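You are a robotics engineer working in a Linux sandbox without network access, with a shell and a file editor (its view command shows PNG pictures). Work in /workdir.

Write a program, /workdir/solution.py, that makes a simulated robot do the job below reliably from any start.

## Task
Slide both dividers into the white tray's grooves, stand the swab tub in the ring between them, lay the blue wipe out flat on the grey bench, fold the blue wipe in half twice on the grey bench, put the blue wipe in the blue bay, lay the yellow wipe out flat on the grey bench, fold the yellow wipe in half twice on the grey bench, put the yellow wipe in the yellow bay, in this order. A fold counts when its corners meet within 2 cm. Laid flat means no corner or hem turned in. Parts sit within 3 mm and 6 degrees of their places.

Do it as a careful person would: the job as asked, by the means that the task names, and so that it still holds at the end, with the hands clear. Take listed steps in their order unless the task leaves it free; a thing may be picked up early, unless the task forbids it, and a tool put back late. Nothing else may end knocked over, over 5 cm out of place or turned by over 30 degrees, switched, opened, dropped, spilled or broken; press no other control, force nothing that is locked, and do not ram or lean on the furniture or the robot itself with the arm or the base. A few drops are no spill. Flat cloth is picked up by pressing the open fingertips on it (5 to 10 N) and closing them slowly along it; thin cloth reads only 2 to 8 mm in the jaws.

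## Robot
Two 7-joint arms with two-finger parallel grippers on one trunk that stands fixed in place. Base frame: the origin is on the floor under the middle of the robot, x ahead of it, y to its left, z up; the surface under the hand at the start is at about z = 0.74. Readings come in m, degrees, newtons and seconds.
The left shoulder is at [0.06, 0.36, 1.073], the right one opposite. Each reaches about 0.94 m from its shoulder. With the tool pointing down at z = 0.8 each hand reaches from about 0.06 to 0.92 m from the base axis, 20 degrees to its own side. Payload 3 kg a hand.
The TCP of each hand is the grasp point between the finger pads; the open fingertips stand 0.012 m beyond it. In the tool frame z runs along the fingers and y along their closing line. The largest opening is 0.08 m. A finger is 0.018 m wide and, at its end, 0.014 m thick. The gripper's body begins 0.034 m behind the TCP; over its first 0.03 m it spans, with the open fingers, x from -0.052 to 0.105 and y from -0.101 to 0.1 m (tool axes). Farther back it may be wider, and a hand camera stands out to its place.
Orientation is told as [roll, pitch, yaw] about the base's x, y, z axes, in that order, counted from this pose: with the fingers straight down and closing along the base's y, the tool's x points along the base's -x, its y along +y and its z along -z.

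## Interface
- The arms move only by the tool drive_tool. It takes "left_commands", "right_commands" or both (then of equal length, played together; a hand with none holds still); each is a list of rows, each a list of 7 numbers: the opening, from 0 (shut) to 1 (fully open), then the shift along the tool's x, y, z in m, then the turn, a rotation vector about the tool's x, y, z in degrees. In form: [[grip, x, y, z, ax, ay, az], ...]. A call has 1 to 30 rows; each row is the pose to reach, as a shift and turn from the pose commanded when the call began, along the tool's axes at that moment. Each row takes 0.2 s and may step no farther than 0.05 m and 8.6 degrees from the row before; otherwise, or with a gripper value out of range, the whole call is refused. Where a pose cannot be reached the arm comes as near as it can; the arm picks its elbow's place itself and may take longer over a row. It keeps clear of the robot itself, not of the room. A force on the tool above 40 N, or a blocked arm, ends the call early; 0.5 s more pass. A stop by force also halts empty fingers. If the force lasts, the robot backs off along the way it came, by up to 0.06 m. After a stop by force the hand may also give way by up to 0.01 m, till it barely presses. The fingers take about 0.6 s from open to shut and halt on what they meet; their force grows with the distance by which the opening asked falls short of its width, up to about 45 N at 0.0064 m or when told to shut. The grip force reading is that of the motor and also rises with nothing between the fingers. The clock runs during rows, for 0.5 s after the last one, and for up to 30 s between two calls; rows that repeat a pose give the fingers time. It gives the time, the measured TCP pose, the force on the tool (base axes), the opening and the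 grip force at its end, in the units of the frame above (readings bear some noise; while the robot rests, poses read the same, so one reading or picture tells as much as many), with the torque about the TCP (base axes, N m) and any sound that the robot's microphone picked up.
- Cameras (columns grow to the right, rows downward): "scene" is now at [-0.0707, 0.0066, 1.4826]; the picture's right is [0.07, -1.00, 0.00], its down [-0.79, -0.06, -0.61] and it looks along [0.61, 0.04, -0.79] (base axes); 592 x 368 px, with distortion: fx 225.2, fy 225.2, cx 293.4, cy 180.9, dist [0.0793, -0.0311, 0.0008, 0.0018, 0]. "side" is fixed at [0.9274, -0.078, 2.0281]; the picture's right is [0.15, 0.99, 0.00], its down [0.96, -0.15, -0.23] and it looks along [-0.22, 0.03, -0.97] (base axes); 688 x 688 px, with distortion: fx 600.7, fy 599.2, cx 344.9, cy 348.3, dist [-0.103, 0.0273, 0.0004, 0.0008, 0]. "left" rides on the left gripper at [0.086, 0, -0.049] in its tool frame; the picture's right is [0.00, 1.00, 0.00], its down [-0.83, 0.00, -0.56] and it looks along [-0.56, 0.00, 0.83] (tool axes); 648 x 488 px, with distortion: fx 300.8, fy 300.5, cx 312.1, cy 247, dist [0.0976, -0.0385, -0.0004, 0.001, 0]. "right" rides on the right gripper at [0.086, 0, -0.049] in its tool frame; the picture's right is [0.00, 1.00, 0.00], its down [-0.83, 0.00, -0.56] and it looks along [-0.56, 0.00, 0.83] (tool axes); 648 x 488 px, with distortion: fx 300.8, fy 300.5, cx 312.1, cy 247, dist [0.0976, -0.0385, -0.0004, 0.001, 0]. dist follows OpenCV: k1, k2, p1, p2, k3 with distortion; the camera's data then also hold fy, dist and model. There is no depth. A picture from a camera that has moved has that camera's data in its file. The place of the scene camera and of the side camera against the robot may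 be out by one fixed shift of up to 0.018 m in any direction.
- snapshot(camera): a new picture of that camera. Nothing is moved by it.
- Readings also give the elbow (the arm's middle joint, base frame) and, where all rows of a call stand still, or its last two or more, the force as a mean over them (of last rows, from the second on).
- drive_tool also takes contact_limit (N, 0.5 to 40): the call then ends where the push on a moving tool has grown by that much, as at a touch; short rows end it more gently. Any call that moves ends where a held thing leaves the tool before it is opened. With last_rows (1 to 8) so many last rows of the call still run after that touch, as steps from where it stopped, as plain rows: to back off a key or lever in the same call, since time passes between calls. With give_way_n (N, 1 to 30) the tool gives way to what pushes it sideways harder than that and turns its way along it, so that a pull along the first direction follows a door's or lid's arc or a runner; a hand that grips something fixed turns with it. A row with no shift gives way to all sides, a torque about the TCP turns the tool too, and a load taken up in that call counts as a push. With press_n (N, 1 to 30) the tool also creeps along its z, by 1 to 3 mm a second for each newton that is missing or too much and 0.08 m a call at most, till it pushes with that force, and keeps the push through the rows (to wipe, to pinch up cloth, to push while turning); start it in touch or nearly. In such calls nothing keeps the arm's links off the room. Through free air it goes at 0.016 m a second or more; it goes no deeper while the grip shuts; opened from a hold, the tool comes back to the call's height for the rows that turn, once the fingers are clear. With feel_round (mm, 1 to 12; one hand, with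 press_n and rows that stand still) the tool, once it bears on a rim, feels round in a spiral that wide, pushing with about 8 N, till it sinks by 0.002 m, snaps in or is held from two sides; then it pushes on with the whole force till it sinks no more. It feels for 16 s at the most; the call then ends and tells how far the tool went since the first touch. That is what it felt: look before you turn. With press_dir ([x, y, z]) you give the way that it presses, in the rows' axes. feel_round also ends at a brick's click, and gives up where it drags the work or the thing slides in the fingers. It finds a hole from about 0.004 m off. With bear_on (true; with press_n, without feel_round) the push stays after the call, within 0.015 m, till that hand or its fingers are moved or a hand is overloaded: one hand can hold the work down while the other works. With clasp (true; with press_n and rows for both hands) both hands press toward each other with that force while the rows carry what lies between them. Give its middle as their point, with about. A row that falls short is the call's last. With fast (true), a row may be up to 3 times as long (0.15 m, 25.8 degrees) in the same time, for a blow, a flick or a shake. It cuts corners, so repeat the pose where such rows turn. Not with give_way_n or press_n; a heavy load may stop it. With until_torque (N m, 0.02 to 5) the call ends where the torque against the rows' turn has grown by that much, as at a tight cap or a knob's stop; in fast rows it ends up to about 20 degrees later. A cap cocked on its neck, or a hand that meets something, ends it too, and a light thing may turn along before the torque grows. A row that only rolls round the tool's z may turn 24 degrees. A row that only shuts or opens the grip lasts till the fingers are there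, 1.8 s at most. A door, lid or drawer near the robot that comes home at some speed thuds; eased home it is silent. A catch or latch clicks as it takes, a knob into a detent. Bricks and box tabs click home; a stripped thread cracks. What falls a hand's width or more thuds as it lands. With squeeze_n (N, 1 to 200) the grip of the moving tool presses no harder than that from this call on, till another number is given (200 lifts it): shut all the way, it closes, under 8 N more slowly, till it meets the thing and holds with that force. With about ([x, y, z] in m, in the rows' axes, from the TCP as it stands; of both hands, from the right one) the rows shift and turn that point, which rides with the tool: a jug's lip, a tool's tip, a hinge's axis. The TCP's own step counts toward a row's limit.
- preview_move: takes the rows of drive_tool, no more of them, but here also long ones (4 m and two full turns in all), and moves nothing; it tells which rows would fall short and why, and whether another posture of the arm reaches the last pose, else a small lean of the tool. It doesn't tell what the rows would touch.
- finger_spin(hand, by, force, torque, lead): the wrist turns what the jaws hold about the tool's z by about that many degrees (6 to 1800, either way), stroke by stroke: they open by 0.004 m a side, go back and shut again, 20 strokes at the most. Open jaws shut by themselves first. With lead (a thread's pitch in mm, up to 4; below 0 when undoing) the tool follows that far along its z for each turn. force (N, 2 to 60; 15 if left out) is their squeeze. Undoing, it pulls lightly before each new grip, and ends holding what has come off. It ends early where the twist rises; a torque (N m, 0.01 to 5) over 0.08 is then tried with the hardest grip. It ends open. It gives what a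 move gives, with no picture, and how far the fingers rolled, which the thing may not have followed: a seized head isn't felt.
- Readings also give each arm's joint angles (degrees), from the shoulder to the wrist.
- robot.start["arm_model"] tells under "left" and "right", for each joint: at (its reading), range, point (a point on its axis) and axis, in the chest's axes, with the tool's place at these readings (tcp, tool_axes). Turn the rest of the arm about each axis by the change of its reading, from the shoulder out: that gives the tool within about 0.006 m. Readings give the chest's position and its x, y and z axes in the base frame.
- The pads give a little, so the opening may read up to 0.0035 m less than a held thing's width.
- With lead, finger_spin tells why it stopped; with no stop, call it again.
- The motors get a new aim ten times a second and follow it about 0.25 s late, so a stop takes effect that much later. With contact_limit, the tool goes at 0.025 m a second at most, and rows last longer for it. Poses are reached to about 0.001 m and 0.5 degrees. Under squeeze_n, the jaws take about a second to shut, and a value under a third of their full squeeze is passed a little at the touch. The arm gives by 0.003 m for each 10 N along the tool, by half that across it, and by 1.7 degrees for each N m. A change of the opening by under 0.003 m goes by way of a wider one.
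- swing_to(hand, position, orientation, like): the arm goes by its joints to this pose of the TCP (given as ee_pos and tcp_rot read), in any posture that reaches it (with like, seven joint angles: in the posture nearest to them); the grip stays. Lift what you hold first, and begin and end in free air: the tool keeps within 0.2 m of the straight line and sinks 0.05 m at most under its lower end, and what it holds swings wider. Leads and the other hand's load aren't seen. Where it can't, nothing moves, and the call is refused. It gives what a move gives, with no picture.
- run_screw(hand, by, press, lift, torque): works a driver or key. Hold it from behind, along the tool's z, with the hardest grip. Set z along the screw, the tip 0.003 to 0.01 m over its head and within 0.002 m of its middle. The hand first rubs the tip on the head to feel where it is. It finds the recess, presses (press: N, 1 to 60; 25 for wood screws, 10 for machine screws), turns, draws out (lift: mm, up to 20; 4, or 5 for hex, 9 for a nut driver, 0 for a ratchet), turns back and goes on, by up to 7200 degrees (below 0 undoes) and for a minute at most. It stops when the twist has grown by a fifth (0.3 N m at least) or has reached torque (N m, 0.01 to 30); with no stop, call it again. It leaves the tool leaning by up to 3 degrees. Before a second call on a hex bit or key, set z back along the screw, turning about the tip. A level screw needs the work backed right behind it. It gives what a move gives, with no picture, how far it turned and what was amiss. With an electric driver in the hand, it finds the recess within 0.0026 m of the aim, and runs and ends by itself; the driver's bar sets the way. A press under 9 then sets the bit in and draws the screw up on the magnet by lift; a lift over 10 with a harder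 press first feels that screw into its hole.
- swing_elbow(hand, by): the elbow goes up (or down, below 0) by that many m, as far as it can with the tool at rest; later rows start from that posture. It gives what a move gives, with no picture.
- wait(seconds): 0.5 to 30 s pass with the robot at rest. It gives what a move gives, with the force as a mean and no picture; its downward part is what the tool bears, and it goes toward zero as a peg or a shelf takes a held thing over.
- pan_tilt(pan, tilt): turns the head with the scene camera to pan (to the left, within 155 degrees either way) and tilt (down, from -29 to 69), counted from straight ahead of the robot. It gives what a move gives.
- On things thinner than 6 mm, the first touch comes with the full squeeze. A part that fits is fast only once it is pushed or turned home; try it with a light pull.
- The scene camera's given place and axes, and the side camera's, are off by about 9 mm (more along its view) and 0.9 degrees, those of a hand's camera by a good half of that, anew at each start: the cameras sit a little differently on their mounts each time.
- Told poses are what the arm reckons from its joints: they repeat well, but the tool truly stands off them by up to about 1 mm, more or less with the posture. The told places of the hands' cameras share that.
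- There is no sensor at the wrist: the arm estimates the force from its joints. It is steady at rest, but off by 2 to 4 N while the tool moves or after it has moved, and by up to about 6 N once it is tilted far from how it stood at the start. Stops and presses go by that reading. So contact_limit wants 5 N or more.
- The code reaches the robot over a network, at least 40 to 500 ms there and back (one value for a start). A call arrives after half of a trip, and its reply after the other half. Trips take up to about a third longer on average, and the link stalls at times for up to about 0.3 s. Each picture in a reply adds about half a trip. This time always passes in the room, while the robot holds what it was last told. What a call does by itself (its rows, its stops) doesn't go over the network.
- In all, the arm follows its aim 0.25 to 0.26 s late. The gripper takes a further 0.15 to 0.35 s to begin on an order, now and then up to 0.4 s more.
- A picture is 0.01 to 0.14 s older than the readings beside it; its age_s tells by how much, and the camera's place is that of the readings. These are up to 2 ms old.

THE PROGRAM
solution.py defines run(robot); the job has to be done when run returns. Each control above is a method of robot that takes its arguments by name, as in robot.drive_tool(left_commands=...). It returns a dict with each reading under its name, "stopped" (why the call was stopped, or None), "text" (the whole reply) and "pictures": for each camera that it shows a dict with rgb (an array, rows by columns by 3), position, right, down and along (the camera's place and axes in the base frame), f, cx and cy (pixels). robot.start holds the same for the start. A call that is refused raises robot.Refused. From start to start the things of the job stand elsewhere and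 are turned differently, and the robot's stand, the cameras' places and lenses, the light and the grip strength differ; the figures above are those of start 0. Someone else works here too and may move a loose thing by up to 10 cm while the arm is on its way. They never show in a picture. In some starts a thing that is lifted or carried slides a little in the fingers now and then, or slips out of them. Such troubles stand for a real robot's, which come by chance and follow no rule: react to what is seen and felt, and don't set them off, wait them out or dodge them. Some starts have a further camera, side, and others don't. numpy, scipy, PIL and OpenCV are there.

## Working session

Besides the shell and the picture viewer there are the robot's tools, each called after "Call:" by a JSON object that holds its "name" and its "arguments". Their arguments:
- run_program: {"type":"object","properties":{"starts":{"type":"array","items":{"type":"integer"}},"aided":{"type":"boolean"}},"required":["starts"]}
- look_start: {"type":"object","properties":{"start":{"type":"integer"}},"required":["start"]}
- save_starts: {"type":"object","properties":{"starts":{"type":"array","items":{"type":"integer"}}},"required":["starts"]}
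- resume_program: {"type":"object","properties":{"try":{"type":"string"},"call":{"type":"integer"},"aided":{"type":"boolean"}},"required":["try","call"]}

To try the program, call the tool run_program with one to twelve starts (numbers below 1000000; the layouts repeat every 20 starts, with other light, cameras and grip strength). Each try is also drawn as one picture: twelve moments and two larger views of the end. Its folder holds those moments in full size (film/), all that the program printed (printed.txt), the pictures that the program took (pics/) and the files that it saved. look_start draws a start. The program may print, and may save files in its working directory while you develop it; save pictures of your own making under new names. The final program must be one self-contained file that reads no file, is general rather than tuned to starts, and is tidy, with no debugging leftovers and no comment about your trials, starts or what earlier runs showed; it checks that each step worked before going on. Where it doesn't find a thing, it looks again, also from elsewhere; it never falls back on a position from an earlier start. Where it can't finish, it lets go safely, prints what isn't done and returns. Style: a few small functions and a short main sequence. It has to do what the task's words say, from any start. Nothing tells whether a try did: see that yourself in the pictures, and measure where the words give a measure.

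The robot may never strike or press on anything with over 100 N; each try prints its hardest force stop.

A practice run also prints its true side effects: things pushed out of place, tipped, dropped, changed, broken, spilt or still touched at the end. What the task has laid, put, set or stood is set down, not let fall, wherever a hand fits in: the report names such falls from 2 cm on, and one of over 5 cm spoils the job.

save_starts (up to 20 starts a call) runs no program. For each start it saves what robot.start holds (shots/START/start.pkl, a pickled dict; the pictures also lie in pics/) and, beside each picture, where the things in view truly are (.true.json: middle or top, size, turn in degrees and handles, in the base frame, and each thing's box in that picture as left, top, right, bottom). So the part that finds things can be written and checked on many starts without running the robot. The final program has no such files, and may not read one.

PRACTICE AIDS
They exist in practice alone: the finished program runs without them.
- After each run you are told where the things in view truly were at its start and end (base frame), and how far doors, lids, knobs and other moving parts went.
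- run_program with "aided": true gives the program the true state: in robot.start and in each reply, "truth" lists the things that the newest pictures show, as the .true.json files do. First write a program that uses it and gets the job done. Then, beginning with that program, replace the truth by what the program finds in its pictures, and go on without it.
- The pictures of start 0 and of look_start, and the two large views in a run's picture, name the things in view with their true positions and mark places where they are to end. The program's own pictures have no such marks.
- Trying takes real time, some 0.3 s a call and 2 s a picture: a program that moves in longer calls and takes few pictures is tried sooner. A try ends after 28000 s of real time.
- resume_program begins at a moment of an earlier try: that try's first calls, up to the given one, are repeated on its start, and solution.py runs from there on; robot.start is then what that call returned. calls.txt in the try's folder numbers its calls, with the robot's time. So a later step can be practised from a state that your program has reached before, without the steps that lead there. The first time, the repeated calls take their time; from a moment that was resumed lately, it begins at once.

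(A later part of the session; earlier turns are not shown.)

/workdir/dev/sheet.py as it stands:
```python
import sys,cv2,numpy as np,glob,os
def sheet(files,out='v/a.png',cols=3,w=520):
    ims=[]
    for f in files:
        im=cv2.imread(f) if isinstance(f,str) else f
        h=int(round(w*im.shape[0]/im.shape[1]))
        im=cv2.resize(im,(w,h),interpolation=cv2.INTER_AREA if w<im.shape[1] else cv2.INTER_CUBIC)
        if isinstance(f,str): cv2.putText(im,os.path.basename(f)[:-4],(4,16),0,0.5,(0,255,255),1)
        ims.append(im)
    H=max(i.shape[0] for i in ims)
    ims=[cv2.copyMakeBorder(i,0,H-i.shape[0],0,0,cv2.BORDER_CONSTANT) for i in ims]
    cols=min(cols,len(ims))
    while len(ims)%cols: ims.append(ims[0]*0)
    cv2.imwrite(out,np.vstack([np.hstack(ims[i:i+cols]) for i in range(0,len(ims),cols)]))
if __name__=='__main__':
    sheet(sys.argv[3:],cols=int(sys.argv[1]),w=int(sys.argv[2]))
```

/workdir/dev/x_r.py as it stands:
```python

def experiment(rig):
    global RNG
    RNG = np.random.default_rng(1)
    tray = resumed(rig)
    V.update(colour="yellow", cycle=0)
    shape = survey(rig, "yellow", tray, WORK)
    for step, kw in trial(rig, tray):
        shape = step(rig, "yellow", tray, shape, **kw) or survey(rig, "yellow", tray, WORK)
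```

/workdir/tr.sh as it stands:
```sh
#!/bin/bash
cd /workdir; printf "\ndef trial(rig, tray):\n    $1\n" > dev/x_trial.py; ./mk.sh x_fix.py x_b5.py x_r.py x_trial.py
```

```bash
cd /workdir; sed -i 's/survey(rig, "yellow", tray, WORK)/survey(rig, "yellow", tray, WORK, "right", 0.28)/g' dev/x_r.py; cat dev/x_trial.py; ./tr.sh 'V.update(order=[2,3,0,1], fore=0, hand=-1); return [(hop, dict(how="B",depth=0.035,at=0.025,roll=4)), (hop, dict(how="A",depth=0.028))]'; cat src/b_parts.py; cat dev/harness.py
```

```text
def trial(rig, tray):
    V.update(order=[2,3,0,1], fore=0, hand=-1); return [(hop, dict(how="B",depth=0.035,at=0.025,roll=4)), (hop, dict(how="B",depth=0.05,at=0.055,roll=4)), (hop, dict(how="A",depth=0.028))]
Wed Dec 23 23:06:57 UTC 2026


# ---------------------------------------------------------------- the tray and its parts

FLOOR = BENCH + 0.004                       # top of the tray's floor
BAY = {"blue": 0.111, "yellow": -0.111}     # middles of the bays, along the tray
GROOVES = (-0.029, 0.029)
LABEL = (box((-0.0527, 0.0527), (-0.0527, 0.0527), (0,))[:, None] + disc(0.007, count=16)).reshape(-1, 3)
DIVIDER = [np.r_[box((-0.0015, 0.0015), (-0.0848, 0.0848), (0.004, 0.039)),
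                 box((-0.0015, 0.0015), (-0.081, 0.081), (0.0,))],
           box((-0.006, 0.006), (-0.022, 0.022), (0.039, 0.057))]
LID = [np.r_[disc(0.021, 0.074), disc(0.021, 0.09)]]
ON_BENCH = np.array([0.02, 0.02, 1e-5, 1e-5, 1e-5, 0.3])    # how a standing thing may differ from a guess


def over_bench(point):
    return 0.2 < point[0] < 1.03 and abs(point[1]) < 0.7


def spot(view, colour, z, least=12):
    """The patches of a colour over the bench, each with its middle."""
    found = [(view.middle(blob, z), blob) for blob in view.blobs(colour, least)]
    return [(middle, blob) for middle, blob in found if over_bench(middle)]


def guess_tray(view):
    """The tray's rough pose: a blue and a yellow label with white floor between them."""
    best, brightest = None, 1.15 * np.median(view.rgb)
    labels = [[middle for middle, blob in spot(view, colour, FLOOR, 40) if 0.007 < view.area(blob, FLOOR) < 0.018]
              for colour in BAY]
    for blue, yellow in product(*labels):
        pose = frame((blue + yellow) / 2, heading(blue - yellow) - 90)
        floor = view.pixels(placed(pose, box((-0.05, -0.04, 0.04, 0.05), (-0.01, 0, 0.01), (0,))))
        light = np.median(cv2.remap(view.rgb, np.float32([floor]), None, cv2.INTER_LINEAR).min(2))
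        if abs(gap(blue, yellow) - 2 * BAY["blue"]) < 0.035 and light > brightest:
            best, brightest = pose, light
    return best


def label_edges(view, tray):
    edges = []
    for colour, y in BAY.items():
        near = [blob for middle, blob in spot(view, colour, FLOOR, 400)
                if gap(middle, placed(tray, [0, y, 0])) < 0.065]
        if near:
            edges.append((view, view.edge(near[0], colour), LABEL + [0, y, 0]))
    return edges


def calibrate(rig, hand, tray, poses, doubt):
    """Fits the hand camera's mounting error and the tray's pose to the labels seen from the poses."""
    edges = []
    for pose in poses:
        rig.travel(hand, pose)
        edges += label_edges(rig.look(hand), tray)
    if len(edges) <= len(poses):
        return None

    def residuals(x):
        return np.concatenate([misfit(nudged(view.told, x[:6]), rays, [placed(nudged(tray, x[6:]), label)])
                               for view, rays, label in edges])

    x, share = solve(residuals, [0.003] * 3 + [0.004] * 3 + [doubt, doubt, 1e-4, 1e-6, 1e-6, 5 * doubt])
    print("calib", hand, np.round(x, 4), share)  # DEV
    if share < 0.7:
        return None
    rig.fix[hand] = x[:6]
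    return nudged(tray, x[6:])


def find_tray(rig):
    """Finds the tray and calibrates the right hand's camera on it."""
    for lookout in (None, (0.6, -0.3, BENCH), (0.6, -0.1, BENCH)):
        if lookout:
            rig.travel("right", viewpoint(lookout, 0.45, 0, 15))
        tray = guess_tray(rig.look("right" if lookout else "scene"))
        if tray is not None:
            poses = [viewpoint(tray[:3, 3], *how) for how in ((0.3, -65, 10), (0.25, 0, 0), (0.3, 65, 10), (0.33, 0, 22))]
            tray = calibrate(rig, "right", tray, poses, 0.02)
        if tray is not None:
            return tray
    raise Failed("the tray was not found")


def fit_things(view, colour, blobs, model, guesses, spread):
    """Refines the poses of like things by the outlines of their patches; gives them and the share that fits."""
    rays = np.concatenate([view.edge(blob, colour) for blob in blobs] + [np.empty((0, 3))])
    if len(rays) < 20:
        return guesses, 0.0

    def poses(x):
        return [nudged(guess, part) for guess, part in zip(guesses, x.reshape(-1, 6))]

    x, share = solve(lambda x: misfit(view.pose, rays, [placed(p, solid) for p in poses(x) for solid in model]),
                     np.tile(spread, len(guesses)))
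    print("fit", colour, [np.round(coordinates("right", p @ FINGERS_DOWN), 4).tolist() for p in poses(x)], round(share, 2))  # DEV
    return poses(x), share


def in_tray(tray, point):
    return (np.abs(placed(np.linalg.inv(tray), point)[..., :2]) < (0.09, 0.195)).all(-1)


def divider_in_rest(view, tray, count):
    """Pose of the nearest of so many dividers that stand in the rest."""
    blobs = [blob for middle, blob in spot(view, "red", BENCH + 0.03, 150) if not in_tray(tray, middle)]
    if not blobs:
        return None
    points = view.on_plane(np.argwhere(np.any(blobs, 0))[::5, ::-1], BENCH + 0.03)
    yaw = wrap(heading(np.linalg.eigh(np.cov(points[:, :2].T))[1][:, 0]), 180)
    rest = frame(at_height(points.mean(0), BENCH + 0.006), yaw)
    guesses = [rest @ frame([0.044 * (k - (count - 1) / 2), 0, 0]) for k in range(count)]
    poses, share = fit_things(view, "red", blobs, DIVIDER, guesses, ON_BENCH)
    return poses[0] if share > 0.4 else None


def standing_tub(view):
    lids = spot(view, "green", BENCH + 0.085, 100)
    if not lids:
        return None
    middle, blob = lids[0]
    (pose,), share = fit_things(view, "green", [blob], LID, [frame(at_height(middle, BENCH))], ON_BENCH * [1, 1, 1, 1, 1, 1e-4])
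    return pose if share > 0.3 else None


def holding(rig):
    return 0.035 < rig.width("right") < 0.048


def take(rig, find, grasp_of):
    """Homes in on a part with the right hand and lifts it; gives its pose in the hand, if it is held."""
    rig.opening["right"] = OPEN
    for _ in range(5):
        part = find(rig.look("right"))
        if part is None:
            return None
        grasp = grasp_of(part)
        hover = grasp @ frame([0, 0, -0.065])
        if np.linalg.norm(hover[:3, 3] - rig.place("right")) < 0.008:
            break
        rig.travel("right", hover, 0.12)
    rig.opening["right"] = 0.066
    if not rig.move("right", hover, grasp, step=0.015):
        rig.grip(["right"], 0.0)
    held = np.linalg.inv(rig.pose("right")) @ part
    rig.move("right", shifted(rig.pose("right"), 0.03 * UP), step=0.01)
    return held if holding(rig) else None


def lower_into(rig, goal, rim, shifts):
    """Lowers the held part past a rim that high to its seat, trying to the sides where it lands on the rim."""
    for shift in shifts:
        over = shifted(goal, shift + (rim + 0.006) * UP)
        rig.move("right", shifted(rig.pose("right"), 0.002 * UP), over, step=0.012)
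        if not holding(rig):
            return False
        rig.move("right", shifted(goal, shift - 0.003 * UP), contact_limit=8)
        print("depth short", rig.place("right") - goal[:3, 3])  # DEV
        if rig.place("right")[2] - goal[2, 3] < rim / 2:
            return True
    return False


def release(rig):
    rig.grip(["right"], 0.06)
    rig.move("right", shifted(rig.pose("right"), 0.07 * UP))


def pushed_home(rig, top):
    """Presses on a part with the shut fingers; tells whether its top is where it belongs."""
    rig.grip(["right"], 0.0)
    rig.travel("right", tool(top + (FINGERTIP + 0.025) * UP, -90), 0.13)
    touched = rig.move("right", tool(top + (FINGERTIP - 0.008) * UP, -90), contact_limit=7)
    error = rig.place("right")[2] - FINGERTIP - top[2]
    print("pushed home", bool(touched), error)  # DEV
    rig.move("right", shifted(rig.pose("right"), 0.06 * UP))
    return touched and abs(error) < 0.003


def insert_divider(rig, tray, groove, count):
    for attempt in range(4):
        rig.opening["right"] = OPEN
        rig.travel("right", viewpoint(placed(tray, [0.17, 0, 0]), 0.36, 25 * (attempt % 2), 0))
        held = take(rig, lambda view: divider_in_rest(view, tray, count),
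                    lambda divider: reaching("right", placed(divider, [0, 0, 0.054]), heading(divider[:3, 0])))
        seat = tray @ frame([0, groove, 0], -90)
        if held is None or not rig.travel("right", shifted(seat, 0.075 * UP) @ np.linalg.inv(held), 0.14):
            continue
        view = rig.look("right")
        (pose,), _ = fit_things(view, "red", view.blobs("red", 1000)[:1], DIVIDER, [rig.pose("right") @ held],
                                [0.002, 0.001, 0.008, 0.03, 0.002, 0.03])
        print("in hand change", np.round(coordinates("right", np.linalg.inv(rig.pose("right") @ held) @ pose @ FINGERS_DOWN), 4))  # DEV
        sunk = (rig.pose("right") @ held)[2, 3] - pose[2, 3]
        shifts = np.outer([0, 1, -1, 2, -2, 3, -3], 0.0016 * seat[:3, 0])
        if not lower_into(rig, shifted(seat, sunk * UP) @ np.linalg.inv(held), 0.041, shifts):
            break
        release(rig)
        if pushed_home(rig, placed(seat, [0, 0, 0.057])):
            return
        break
    raise Failed("a divider could not be slid into its grooves")


def stand_tub(rig, tray):
    for attempt in range(4):
        rig.opening["right"] = OPEN
        lids = spot(rig.look("scene"), "green", BENCH + 0.08, 4)
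        rig.travel("right", viewpoint(lids[0][0] if lids else (0.8, -0.05, BENCH), 0.3, 20, -10), 0.18)
        held = take(rig, standing_tub,
                    lambda tub: reaching("right", placed(tub, [0, 0, 0.068]), heading(tub[:3, 3] - SHOULDER["right"])))
        if held is None:
            continue
        goal = frame(tray[:3, 3], -90 - rig.state["right_tcp_rot"][2]) @ np.linalg.inv(held)
        if not rig.travel("right", shifted(goal, 0.075 * UP), 0.15):
            continue
        rig.look("right")  # DEV
        rig.move("right", shifted(goal, 0.035 * UP), step=0.012)
        rig.move("right", shifted(goal, -0.003 * UP), contact_limit=7)
        print("depth short", rig.place("right") - goal[:3, 3])  # DEV
        release(rig)
        if pushed_home(rig, placed(tray, [0, 0, 0.09])):
            return
    raise Failed("the swab tub could not be stood in its ring")


# ================= development harness =================
import builtins, time, pickle, traceback
_log = None
def print(*a, **k):
    global _log
    if _log is None:
        _log = open("log.txt", "w")
    builtins.print(*a, **k, file=_log); _log.flush()
np.set_printoptions(precision=4, suppress=True, linewidth=200)
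VIEWS = []
class Spy:
    def __init__(self, robot):
        self._r = robot; self.start = robot.start; self.Refused = robot.Refused; self.n = 0; self.truth = robot.start.get("truth"); self.last = robot.start
        self.elbow = [0, 0]
    def __getattr__(self, name):
        f = getattr(self._r, name)
        def call(**kw):
            r = f(**kw); self.n += 1
            if r.get("truth") is not None and name == "snapshot": self.truth = r["truth"]
            if name == "snapshot":
                p = dict(r["pictures"][kw["camera"]]); p.pop("rgb")
                VIEWS.append(dict(n=self.n, cam=kw["camera"], pic=p, truth=r.get("truth"), fix=RIG.fix.get(kw["camera"]) if RIG else None, state={k: v for k, v in self.last.items() if k[:5] in ("left_", "right")}))
                print(f"[{self.n}] snap {kw['camera']} #{len(VIEWS)-1}")
            elif "clock" in r and "left_ee_pos" in r:
                self.last = r
                self.elbow = [max(self.elbow[0], r["left_elbow"][1]), min(self.elbow[1], r["right_elbow"][1])]
                hs = [h for h in HANDS if h + "_commands" in kw or kw.get("hand") == h]
                o = {k: v for k, v in kw.items() if "commands" not in k}
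                extra = [l for l in r["text"].split("\n") if not l.startswith(("left_", "right_", "clock", "chest", "head", "left joints", "right joints", "stops so far", "hardest press"))]
                print(f"[{self.n}] t{r['clock']} {name if name != 'drive_tool' else ''}{o or ''}", *[f"{h[0]}:{r[h+'_ee_pos']}{r[h+'_tcp_rot']} F{r[h+'_force']} w{r[h+'_gripper_width']} ey{r[h+'_elbow'][1]:.2f} j{[int(j) for j in r[h+'_joint angles']]}".replace(", ", ",") for h in hs], *[" !! " + e[:150] for e in extra])
            else:
                print(f"[{self.n}] {name}", r["text"][:300])
            return r
        return call
RIG = None
def true(name, rig=None):
    if RIG.robot.truth is None: return []
    RIG.robot.snapshot(camera="side")
    return [t for t in RIG.robot.truth if t["name"] == name]
def note(*a):
    print(*a); builtins.print(*a)
def run(robot):
    global RIG
    t = time.time()
    spy = Spy(robot)
    RIG = Rig(spy)
    try:
        experiment(RIG)
    except Exception:
        print(traceback.format_exc()); note(traceback.format_exc()[-150:])
    pickle.dump(VIEWS, open("views.pkl", "wb"))
    note("real", round(time.time() - t), "elbows", spy.elbow)

LAYOUTS = np.array([[0.5614, 0.2642, 0.9982], [0.5837, 0.2151, 0.989], [0.4935, 0.2104, 1.0358], [0.5667, 0.2768, 1.0218], [0.5899, 0.2548, 1.057], [0.4728, 0.2177, 1.0291], [0.6048, 0.2848, 1.0611], [0.5467, 0.231, 1.0385], [0.6288, 0.2162, 1.0805], [0.6068, 0.3269, 1.0164], [0.5048, 0.2366, 1.064], [0.5453, 0.2087, 1.0472], [0.5826, 0.2271, 1.0307], [0.6056, 0.2264, 1.017], [0.4628, 0.2471, 1.0186], [0.4563, 0.256, 1.0283], [0.515, 0.2658, 1.0849], [0.5355, 0.2281, 0.9809], [0.5842, 0.266, 1.003], [0.5577, 0.2604, 1.0648]])
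def layout(rig):
    return int(np.argmin(np.linalg.norm(LAYOUTS - rig.robot.start["left_ee_pos"], axis=1)))
def corners_of(colour, tag=""):
    t = true(colour + " wipe")
    if not t: return None, None
    t = t[0]
    C = np.array(t["own_corners"])
    note(tag, "d01,12,23,30,02,13", [int(round(1000 * np.linalg.norm(C[i] - C[j]))) for i, j in ((0, 1), (1, 2), (2, 3), (3, 0), (0, 2), (1, 3))], t["lies_open"], t["top_z"])
    print(t)
    return C, np.array(t["centre"])

V = dict(colour="blue")
EVENTS = open("events.txt", "w") if False else None
def ev(*a):
    global EVENTS
    if EVENTS is None: EVENTS = open("events.txt", "w")
    s = " ".join(str(np.round(1000 * x, 1).tolist()).replace(" ", "") if isinstance(x, np.ndarray) else str(x) for x in a)
    print("EV", s); builtins.print(s, file=EVENTS); EVENTS.flush()
def mm(x):
    return str(np.round(1000 * np.array(x)).astype(int).tolist()).replace(" ", "")
def cloth():
    t = [t for t in (RIG.robot.truth or []) if t["name"] == V["colour"] + " wipe"]
    return t[0] if t else None
def stack(t, turn=0):
    C = np.array(t["own_corners"])[V.get("order", [0, 1, 2, 3])]
    R = placed(frame([0, 0, 0], -turn), C - C[3])[:3]
    return f"d{mm(R[:, 0])} e{mm(R[:, 1])} z{mm(R[:, 2])} top {t['top_z']} WORST {mm(max(np.linalg.norm(C[i] - C[j]) for i, j in combinations(range(4), 2)))}"
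def mark(tag, *a):
    rig = RIG
    if tag == "survey":
        t = cloth(); s = [f"  see#{len(VIEWS)-1} t{rig.state['clock']:.0f} share {a[0].share:.2f}"]
        if t:
            C = np.array(t["own_corners"]); s += ["true", t["lies_open"], mm([np.linalg.norm(C[i] - C[j]) for i, j in ((0, 1), (1, 2), (2, 3), (3, 0), (0, 2), (1, 3))]), t["top_z"]]
        return ev(*s)
    if tag == "bay":
        t = true(V["colour"] + " wipe")
        if not t: return ev(tag, *a)
        C = np.array(t[0]["own_corners"])
        return ev("BAY", *a[1:], stack(t[0], a[0]))
    if tag in ("pre", "held", "folded"):
        t = true(V["colour"] + " wipe")
        if not t: return ev(" ", tag)
        C = np.array(t[0]["own_corners"])
        if tag == "pre":
            n, mid, d, e = a[0], a[1], way(a[2]), way(a[2] + 90)
            V["n"] = n
            far = [i for i in range(4) if (C[i] - mid) @ d > 0]
            if len(far) != 2: V["pairs"] = []; return ev("odd")
            V["pairs"] = [(i, [j for j in ((i + 1) % 4, (i - 1) % 4) if j not in far][0]) for i in far]
            V["pairs"].sort(key=(lambda p: p[0] not in V.get("top", ())) if n == 2 else (lambda p: -C[p[0]] @ e))
            if n == 1: V["top"] = far
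            else: (ot, ob), (it, ib) = V["pairs"]; V["order"] = [ot, it, ib, ob]
            V["line"] = [f"F{n} pre", mm([((C[i] + C[j] - 2 * mid) @ d, (C[i] - C[j]) @ e) for i, j in V["pairs"]])]
        elif tag == "held":
            if V["n"] == 2: ev("   held", *a, stack(t[0]))
        elif V["n"] == 2: ev(*V["line"], stack(t[0]))
        elif V["pairs"]: ev(*V["line"], "fold", mm([(C[i] - C[j])[:2] for i, j in V["pairs"]]), "WORST", mm(max(np.linalg.norm(C[i] - C[j]) for i, j in V["pairs"])))
        return
    ev(tag, *a)

def both_calibrated(rig, parts=False):
    tray = find_tray(rig)
    if parts:
        try:
            insert_divider(rig, tray, GROOVES[0], 2)
            insert_divider(rig, tray, GROOVES[1], 1)
            stand_tub(rig, tray)
        except Failed as e:
            note("RIGID", e); release(rig)
    rig.travel("right", tool([0.6, -0.4, 0.92]))
    approach(rig, {"right": ASIDE["right"]}, OPEN, 0.066)
    over = placed(tray, [-0.04, 0.15, 0.2])
    calibrate(rig, "left", tray, [tool(over, -20), tool(over, -85, -10), tool(over, -150)], 0.0005)
    return tray

RECS = []
def begin(kind, **par):
    RECS.append(dict(kind=kind, par=par, t=RIG.state["clock"], colour=V["colour"], cycle=V.get("cycle")))
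    return par
def rec(tag, shape=None, look=(), **kw):
    if not RECS: return
    for hand in look:
        if V.get("pics", 1): RIG.look(hand)
    if shape is None:
        t = true(V["colour"] + " wipe"); t = t[0] if t else None
    else:
        t = cloth(); kw.update(quad=shape.quad(), rim=np.float32(shape.rim[:, :2]), share=shape.share)
    if t: kw.update(C=np.array(t["own_corners"]), top=t["top_z"], open=t["lies_open"])
    RECS[-1][tag] = dict(kw, n=RIG.robot.n, poses={h: RIG.pose(h) for h in HANDS})
    RECS[-1]["order"] = V.get("order"); RECS[-1]["pairs"] = V.get("pairs")
    pickle.dump(RECS, open("recs.pkl", "wb"))
    return kw.get("C")
def worst(C):
    return max(np.linalg.norm(C[i] - C[j]) for i, j in combinations(range(4), 2))
def pair_up(C, mid, facing, n):
    d, e = way(facing), way(facing + 90)
    far = [i for i in range(4) if (C[i] - mid) @ d > 0]
    if len(far) != 2 or (far[0] - far[1]) % 2 == 0: V["pairs"] = None; return
    V["pairs"] = [(i, [j for j in ((i + 1) % 4, (i - 1) % 4) if j not in far][0]) for i in far]
    V["pairs"].sort(key=(lambda p: p[0] not in V.get("top", ())) if n == 2 else (lambda p: -C[p[0]] @ e))
    if n == 1: V["top"] = far
    else: (ot, ob), (it, ib) = V["pairs"]; V["order"] = [ot, it, ib, ob]
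```

Call:
{"name": "resume_program", "arguments": {"try": "034_start66", "call": 93, "aided": true}}

```text
start 66: the program ran to its end; ended at 241 s after 44 calls; force stops 0; side effects: none; picture: runs/044_start66/film.png
truly, at the start (base frame, m): red divider middle [0.793, -0.316, 0.774], turned -111.0 degrees; red divider middle [0.834, -0.332, 0.774], turned -111.0 degrees; swab tub middle [0.868, -0.104, 0.785], turned -23.0 degrees; blue wipe middle [0.686, 0.41, 0.756], its own corners [[0.635, 0.464, 0.741], [0.609, 0.399, 0.741], [0.679, 0.289, 0.742], [0.781, 0.454, 0.745]], 35% lying open; grey bench top [0.62, 0.052, 0.74], turned -90.0 degrees; blue bay top [0.64, -0.187, 0.744], turned 180.0 degrees; yellow wipe middle [0.79, 0.094, 0.756], its own corners [[0.83, 0.068, 0.741], [0.836, 0.187, 0.741], [0.764, 0.176, 0.745], [0.741, -0.019, 0.745]], 37% lying open; yellow bay top [0.64, -0.409, 0.744], turned 180.0 degrees; white tray middle [0.64, -0.298, 0.762], turned 180.0 degrees
truly, at the end (base frame, m): red divider middle [0.793, -0.316, 0.774], turned -111.0 degrees; red divider middle [0.834, -0.332, 0.774], turned -111.0 degrees; swab tub middle [0.868, -0.104, 0.785], turned -23.0 degrees; blue wipe middle [0.686, 0.41, 0.756], its own corners [[0.635, 0.464, 0.741], [0.609, 0.399, 0.741], [0.679, 0.289, 0.742], [0.781, 0.454, 0.745]], 35% lying open; grey bench top [0.62, 0.052, 0.74], turned -90.0 degrees; blue bay top [0.64, -0.187, 0.744], turned 180.0 degrees; yellow wipe middle [0.378, 0.009, 0.749], its own corners [[0.439, 0.061, 0.741], [0.463, -0.017, 0.743], [0.446, 0.058, 0.743], [0.432, 0.061, 0.743]], 29% lying open; yellow bay top [0.64, -0.409, 0.744], turned 180.0 degrees; white tray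 middle [0.64, -0.298, 0.762], turned 180.0 degrees
real 144 elbows [0.3932, -0.38]
```

```bash
cd /workdir; cat dev/an.py; cat dev/pics.py; cat dev/steps.py; python3 dev/an.py 044 hop; python3 dev/steps.py 044 hop; grep '!!' runs/044_start66/log.txt | cut -c1-250; python3 dev/pics.py 044 hop shut:right,held:side,open:right,off:side,post:right 5 380
```

```text
import pickle,sys,glob,numpy as np
from itertools import combinations
def mm(x): return str(np.round(1000*np.array(x)).astype(int).tolist()).replace(' ','')
def way(a): return np.array([np.cos(np.radians(a)),np.sin(np.radians(a)),0])
def worst(C): return max(np.linalg.norm(C[i]-C[j]) for i,j in combinations(range(4),2))
def load(runs):
    out=[]
    for run in runs.split(','):
        for f in sorted(glob.glob(f'/workdir/runs/{run}*/recs.pkl')):
            for r in pickle.load(open(f,'rb')):
                r['start']=f.split('start')[1].split('/')[0]; r['dir']=f[:-9]; out.append(r)
    return out
def axes(s):
    q=s['quad']; q=np.roll(q,-np.linalg.norm(q-np.median(s['C'],0),axis=1).argmin(),0)
    if 'back' in s: return np.array([s['back'],np.cross(s['back'],[0,0,1]),[0,0,1]]),q
    e=q[2]-q[3]; e/=np.linalg.norm(e); return np.array([np.cross(e,[0,0,1]),e,[0,0,1]]),q
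def rel(r,tag,A=None):
    s=r[tag]; C=s['C'][r['order']]
    if A is None: A=axes(s)[0] if 'quad' in s else np.eye(3)
    return (C-C[3])[:3]@A.T
def stack(r,tag,A=None):
    if tag not in r or 'C' not in r[tag] or not r['order']: return '-'
    R=rel(r,tag,A); s=r[tag]
    t=f"d{mm(R[:,0])} e{mm(R[:,1])} z{mm(R[:,2])} W{mm(worst(s['C']))}"
    if tag=='post':
        t+=f" top{mm(s['top']-.74)}"
        if 'quad' in s: q=axes(s)[1]; t+=" "+mm(np.linalg.norm(q-np.roll(q,-1,0),axis=1))
    return t
def w(r): return '/'.join(','.join('%.1f'%(1000*x) for x in r[t]['widths']) for t in('shut','held') if t in r and 'widths' in r[t])
def pre(r):
    s=r['pre'];C=s['C']; d,e=way(s['facing']),way(s['facing']+90)
    return mm([((C[i]+C[j]-2*s['mid'])@d,(C[i]-C[j])@e) for i,j in r['pairs']]) if r['pairs'] else '?'
def prs(r,t):
    return mm([(r[t]['C'][i]-r[t]['C'][j])[:2] for i,j in r['pairs']])+' W'+mm(max(np.linalg.norm(r[t]['C'][i]-r[t]['C'][j]) for i,j in r['pairs'])) if t in r and r['pairs'] else '-'
def par(r): return ' '.join(f"{k}={v*1000:g}" if isinstance(v,float) and abs(v)<.5 else f"{k}={v}" for k,v in r['par'].items())
if __name__=='__main__':
    R=load(sys.argv[1])
    for kind in sys.argv[2:]:
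        print('==',kind)
        for r in sorted([r for r in R if r['kind']==kind and 'pre' in r],key=lambda r:[str(v) for v in r['par'].values()]):
            h=f"{r['start']}.{r['cycle']} {par(r)} w{w(r)}"
            if kind=='F1': print(h,'pre',pre(r),*(['open',prs(r,'open')] if 'open' in r else []),'->',prs(r,'post'),'top'+mm(r['post']['top']-.74) if 'post' in r else '')
            elif kind[:2]=='F2': print(h,'pre',pre(r),*[t+mm(-rel(r,t)[:,2]) for t in ('hang','held') if t in r and r['order'] and 'C' in r[t]],'->',stack(r,'post'))
            else: print(h,stack(r,'pre'),'->',stack(r,'post'))
import sys,glob,cv2,os,numpy as np
sys.path.insert(0,'/workdir/dev')
from an import *
from sheet import sheet
def shot(r,tag,cam):
    n=r[tag]['n']; fs=[f for f in sorted(glob.glob(r['dir']+f'/pics/*_{cam}.png'),key=lambda f:int(os.path.basename(f).split('_')[0]))]
    V=[v for v in pickle.load(open(r['dir']+'/views.pkl','rb')) if v['cam']==cam]
    fs=fs[-len(V):]
    k=[i for i,v in enumerate(V) if v['n']<=n][-1]
    im=cv2.imread(fs[k])
    if 'quad' in r[tag]:
        p=V[k]['pic']; c=r[tag]['quad'].mean(0)-p['position']; z=c@p['along']
        u,v=int(p['cx']+p['f']*(c@p['right'])/z),int(p['cy']+p['f']*(c@p['down'])/z)
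        h=int(p['f']*np.linalg.norm(r[tag]['quad']-r[tag]['quad'].mean(0),axis=1).max()/z*1.25)
        im=im[max(v-h,0):v+h,max(u-h*4//3,0):u+h*4//3]
    else: im=im[int(os.environ.get("TOP",218)):,140-(218-int(os.environ.get("TOP",218)))*2//3:500+(218-int(os.environ.get("TOP",218)))*2//3]
    im=cv2.resize(im,(400,300),interpolation=cv2.INTER_CUBIC)
    im=np.uint8(np.clip(im*(200/np.percentile(im,99)),0,255))
    cv2.putText(im,f"{r['start']}.{r['cycle']} {r['kind']} {tag} {cam}",(4,16),0,0.55,(255,255,255),1)
    return im
if __name__=='__main__':
    R=load(sys.argv[1]); kind=sys.argv[2]; tags=[t.split(':') for t in sys.argv[3].split(',')]; who=sys.argv[6:]
    ims=[shot(r,t,c) for r in R if r['kind']==kind and (not who or r['start'] in who or f"{r['start']}.{r['cycle']}" in who) and all(t in r for t,c in tags) for t,c in tags]
    sheet(ims,cols=int(sys.argv[4]),w=int(sys.argv[5]))
import sys; sys.path.insert(0,'/workdir/dev')
from an import *
import os
who=os.environ.get('WHO','').split()
for r in load(sys.argv[1]):
    if r['kind'] in sys.argv[2:] and (not who or f"{r['start']}.{r['cycle']}" in who):
        print(r['start'],r['cycle'],r['kind'],par(r),w(r))
        for t,s in r.items():
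            if isinstance(s,dict) and 'C' in s and r['order'] and worst(s['C'])<0.15:
                b=s.get('back',way(180)); A=np.array([b,np.cross(b,[0,0,1]),[0,0,1]])
                C=s['C'][r['order']]; R=(C-C[3])[:3]@A.T
                print('  ',t,s['n'],'d',mm(R[:,0]),'e',mm(R[:,1]),'z',mm(R[:,2]),'W',mm(worst(C)),'top',mm(s['top']-.74),'ob',mm(A@(C[3]-s['poses']['right'][:3,3])))
== hop
66.0 how=A depth=28 w2.6/2.6 d[3,-2,2] e[-56,-63,-63] z[10,10,1] W64 -> d[41,33,38] e[-65,-77,-72] z[0,0,-2] W84 top33 [126,134,146,140]
66.0 how=B depth=35 at=25 roll=4 w9.0/8.0 d[8,9,8] e[4,2,0] z[4,3,1] W10 -> d[45,47,50] e[-34,-42,-39] z[10,10,1] W64 top35 [116,138,131,131]
66 0 hop how=B depth=35 at=25 roll=4 9.0/8.0
   pre 3 d [8,9,8] e [4,2,0] z [4,3,1] W 10 top 14 ob [8,99,-202]
   shut 11 d [-18,-16,-9] e [4,-6,1] z [26,18,3] W 32 top 27 ob [19,17,-15]
   open 17 d [45,46,49] e [-35,-42,-39] z [10,11,2] W 63 top 35 ob [-35,55,-18]
   off 20 d [45,47,50] e [-34,-42,-39] z [10,10,1] W 64 top 35 ob [24,54,-93]
   post 22 d [45,47,50] e [-34,-42,-39] z [10,10,1] W 64 top 35 ob [-23,94,-204]
66 0 hop how=A depth=28 2.6/2.6
   pre 22 d [3,-2,2] e [-56,-63,-63] z [10,10,1] W 64 top 35 ob [57,78,-204]
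   shut 30 d [12,6,12] e [-3,-3,-2] z [14,0,-2] W 19 top 24 ob [-10,2,-11]
   open 36 d [32,27,35] e [-66,-75,-76] z [10,0,-2] W 83 top 38 ob [-24,63,-16]
   off 39 d [33,30,35] e [-65,-74,-71] z [9,0,-2] W 79 top 37 ob [35,63,-90]
   post 44 d [41,33,38] e [-65,-77,-72] z [0,0,-2] W 84 top 33 ob [-29,66,-202]
```

View /workdir/v/a.png

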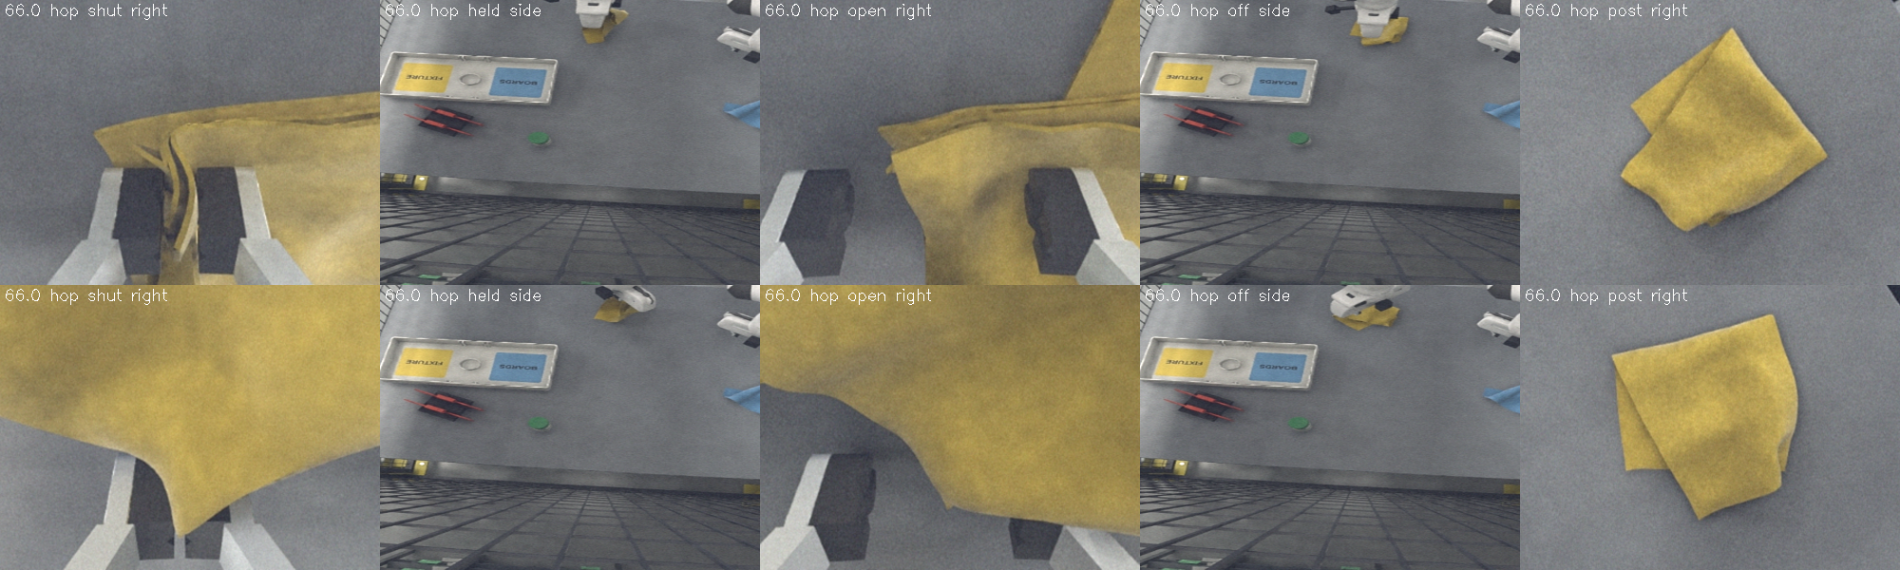

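```bash
cd /workdir; sed -n '/def open_corner/,$p' dev/x_b4.py | head -150; grep -n "^def " dev/x_b4.py
```

```text
2:def pick(*a):
5:def held(rig, poses, **kw):
8:def done(rig, colour, tray):
13:def fold_once(rig, colour, tray, shape):
36:def fold_again(rig, colour, tray, shape, **kw):
76:def take_by_corner(rig, shape, outward, p):
94:def set_down(rig, poses, back, floor, behind):
105:def tidy(rig, colour, tray, shape, **kw):
115:def put_in_bay(rig, colour, tray, shape, **kw):
131:def find_wipe(rig, colour, tray):
135:def experiment(rig):
```

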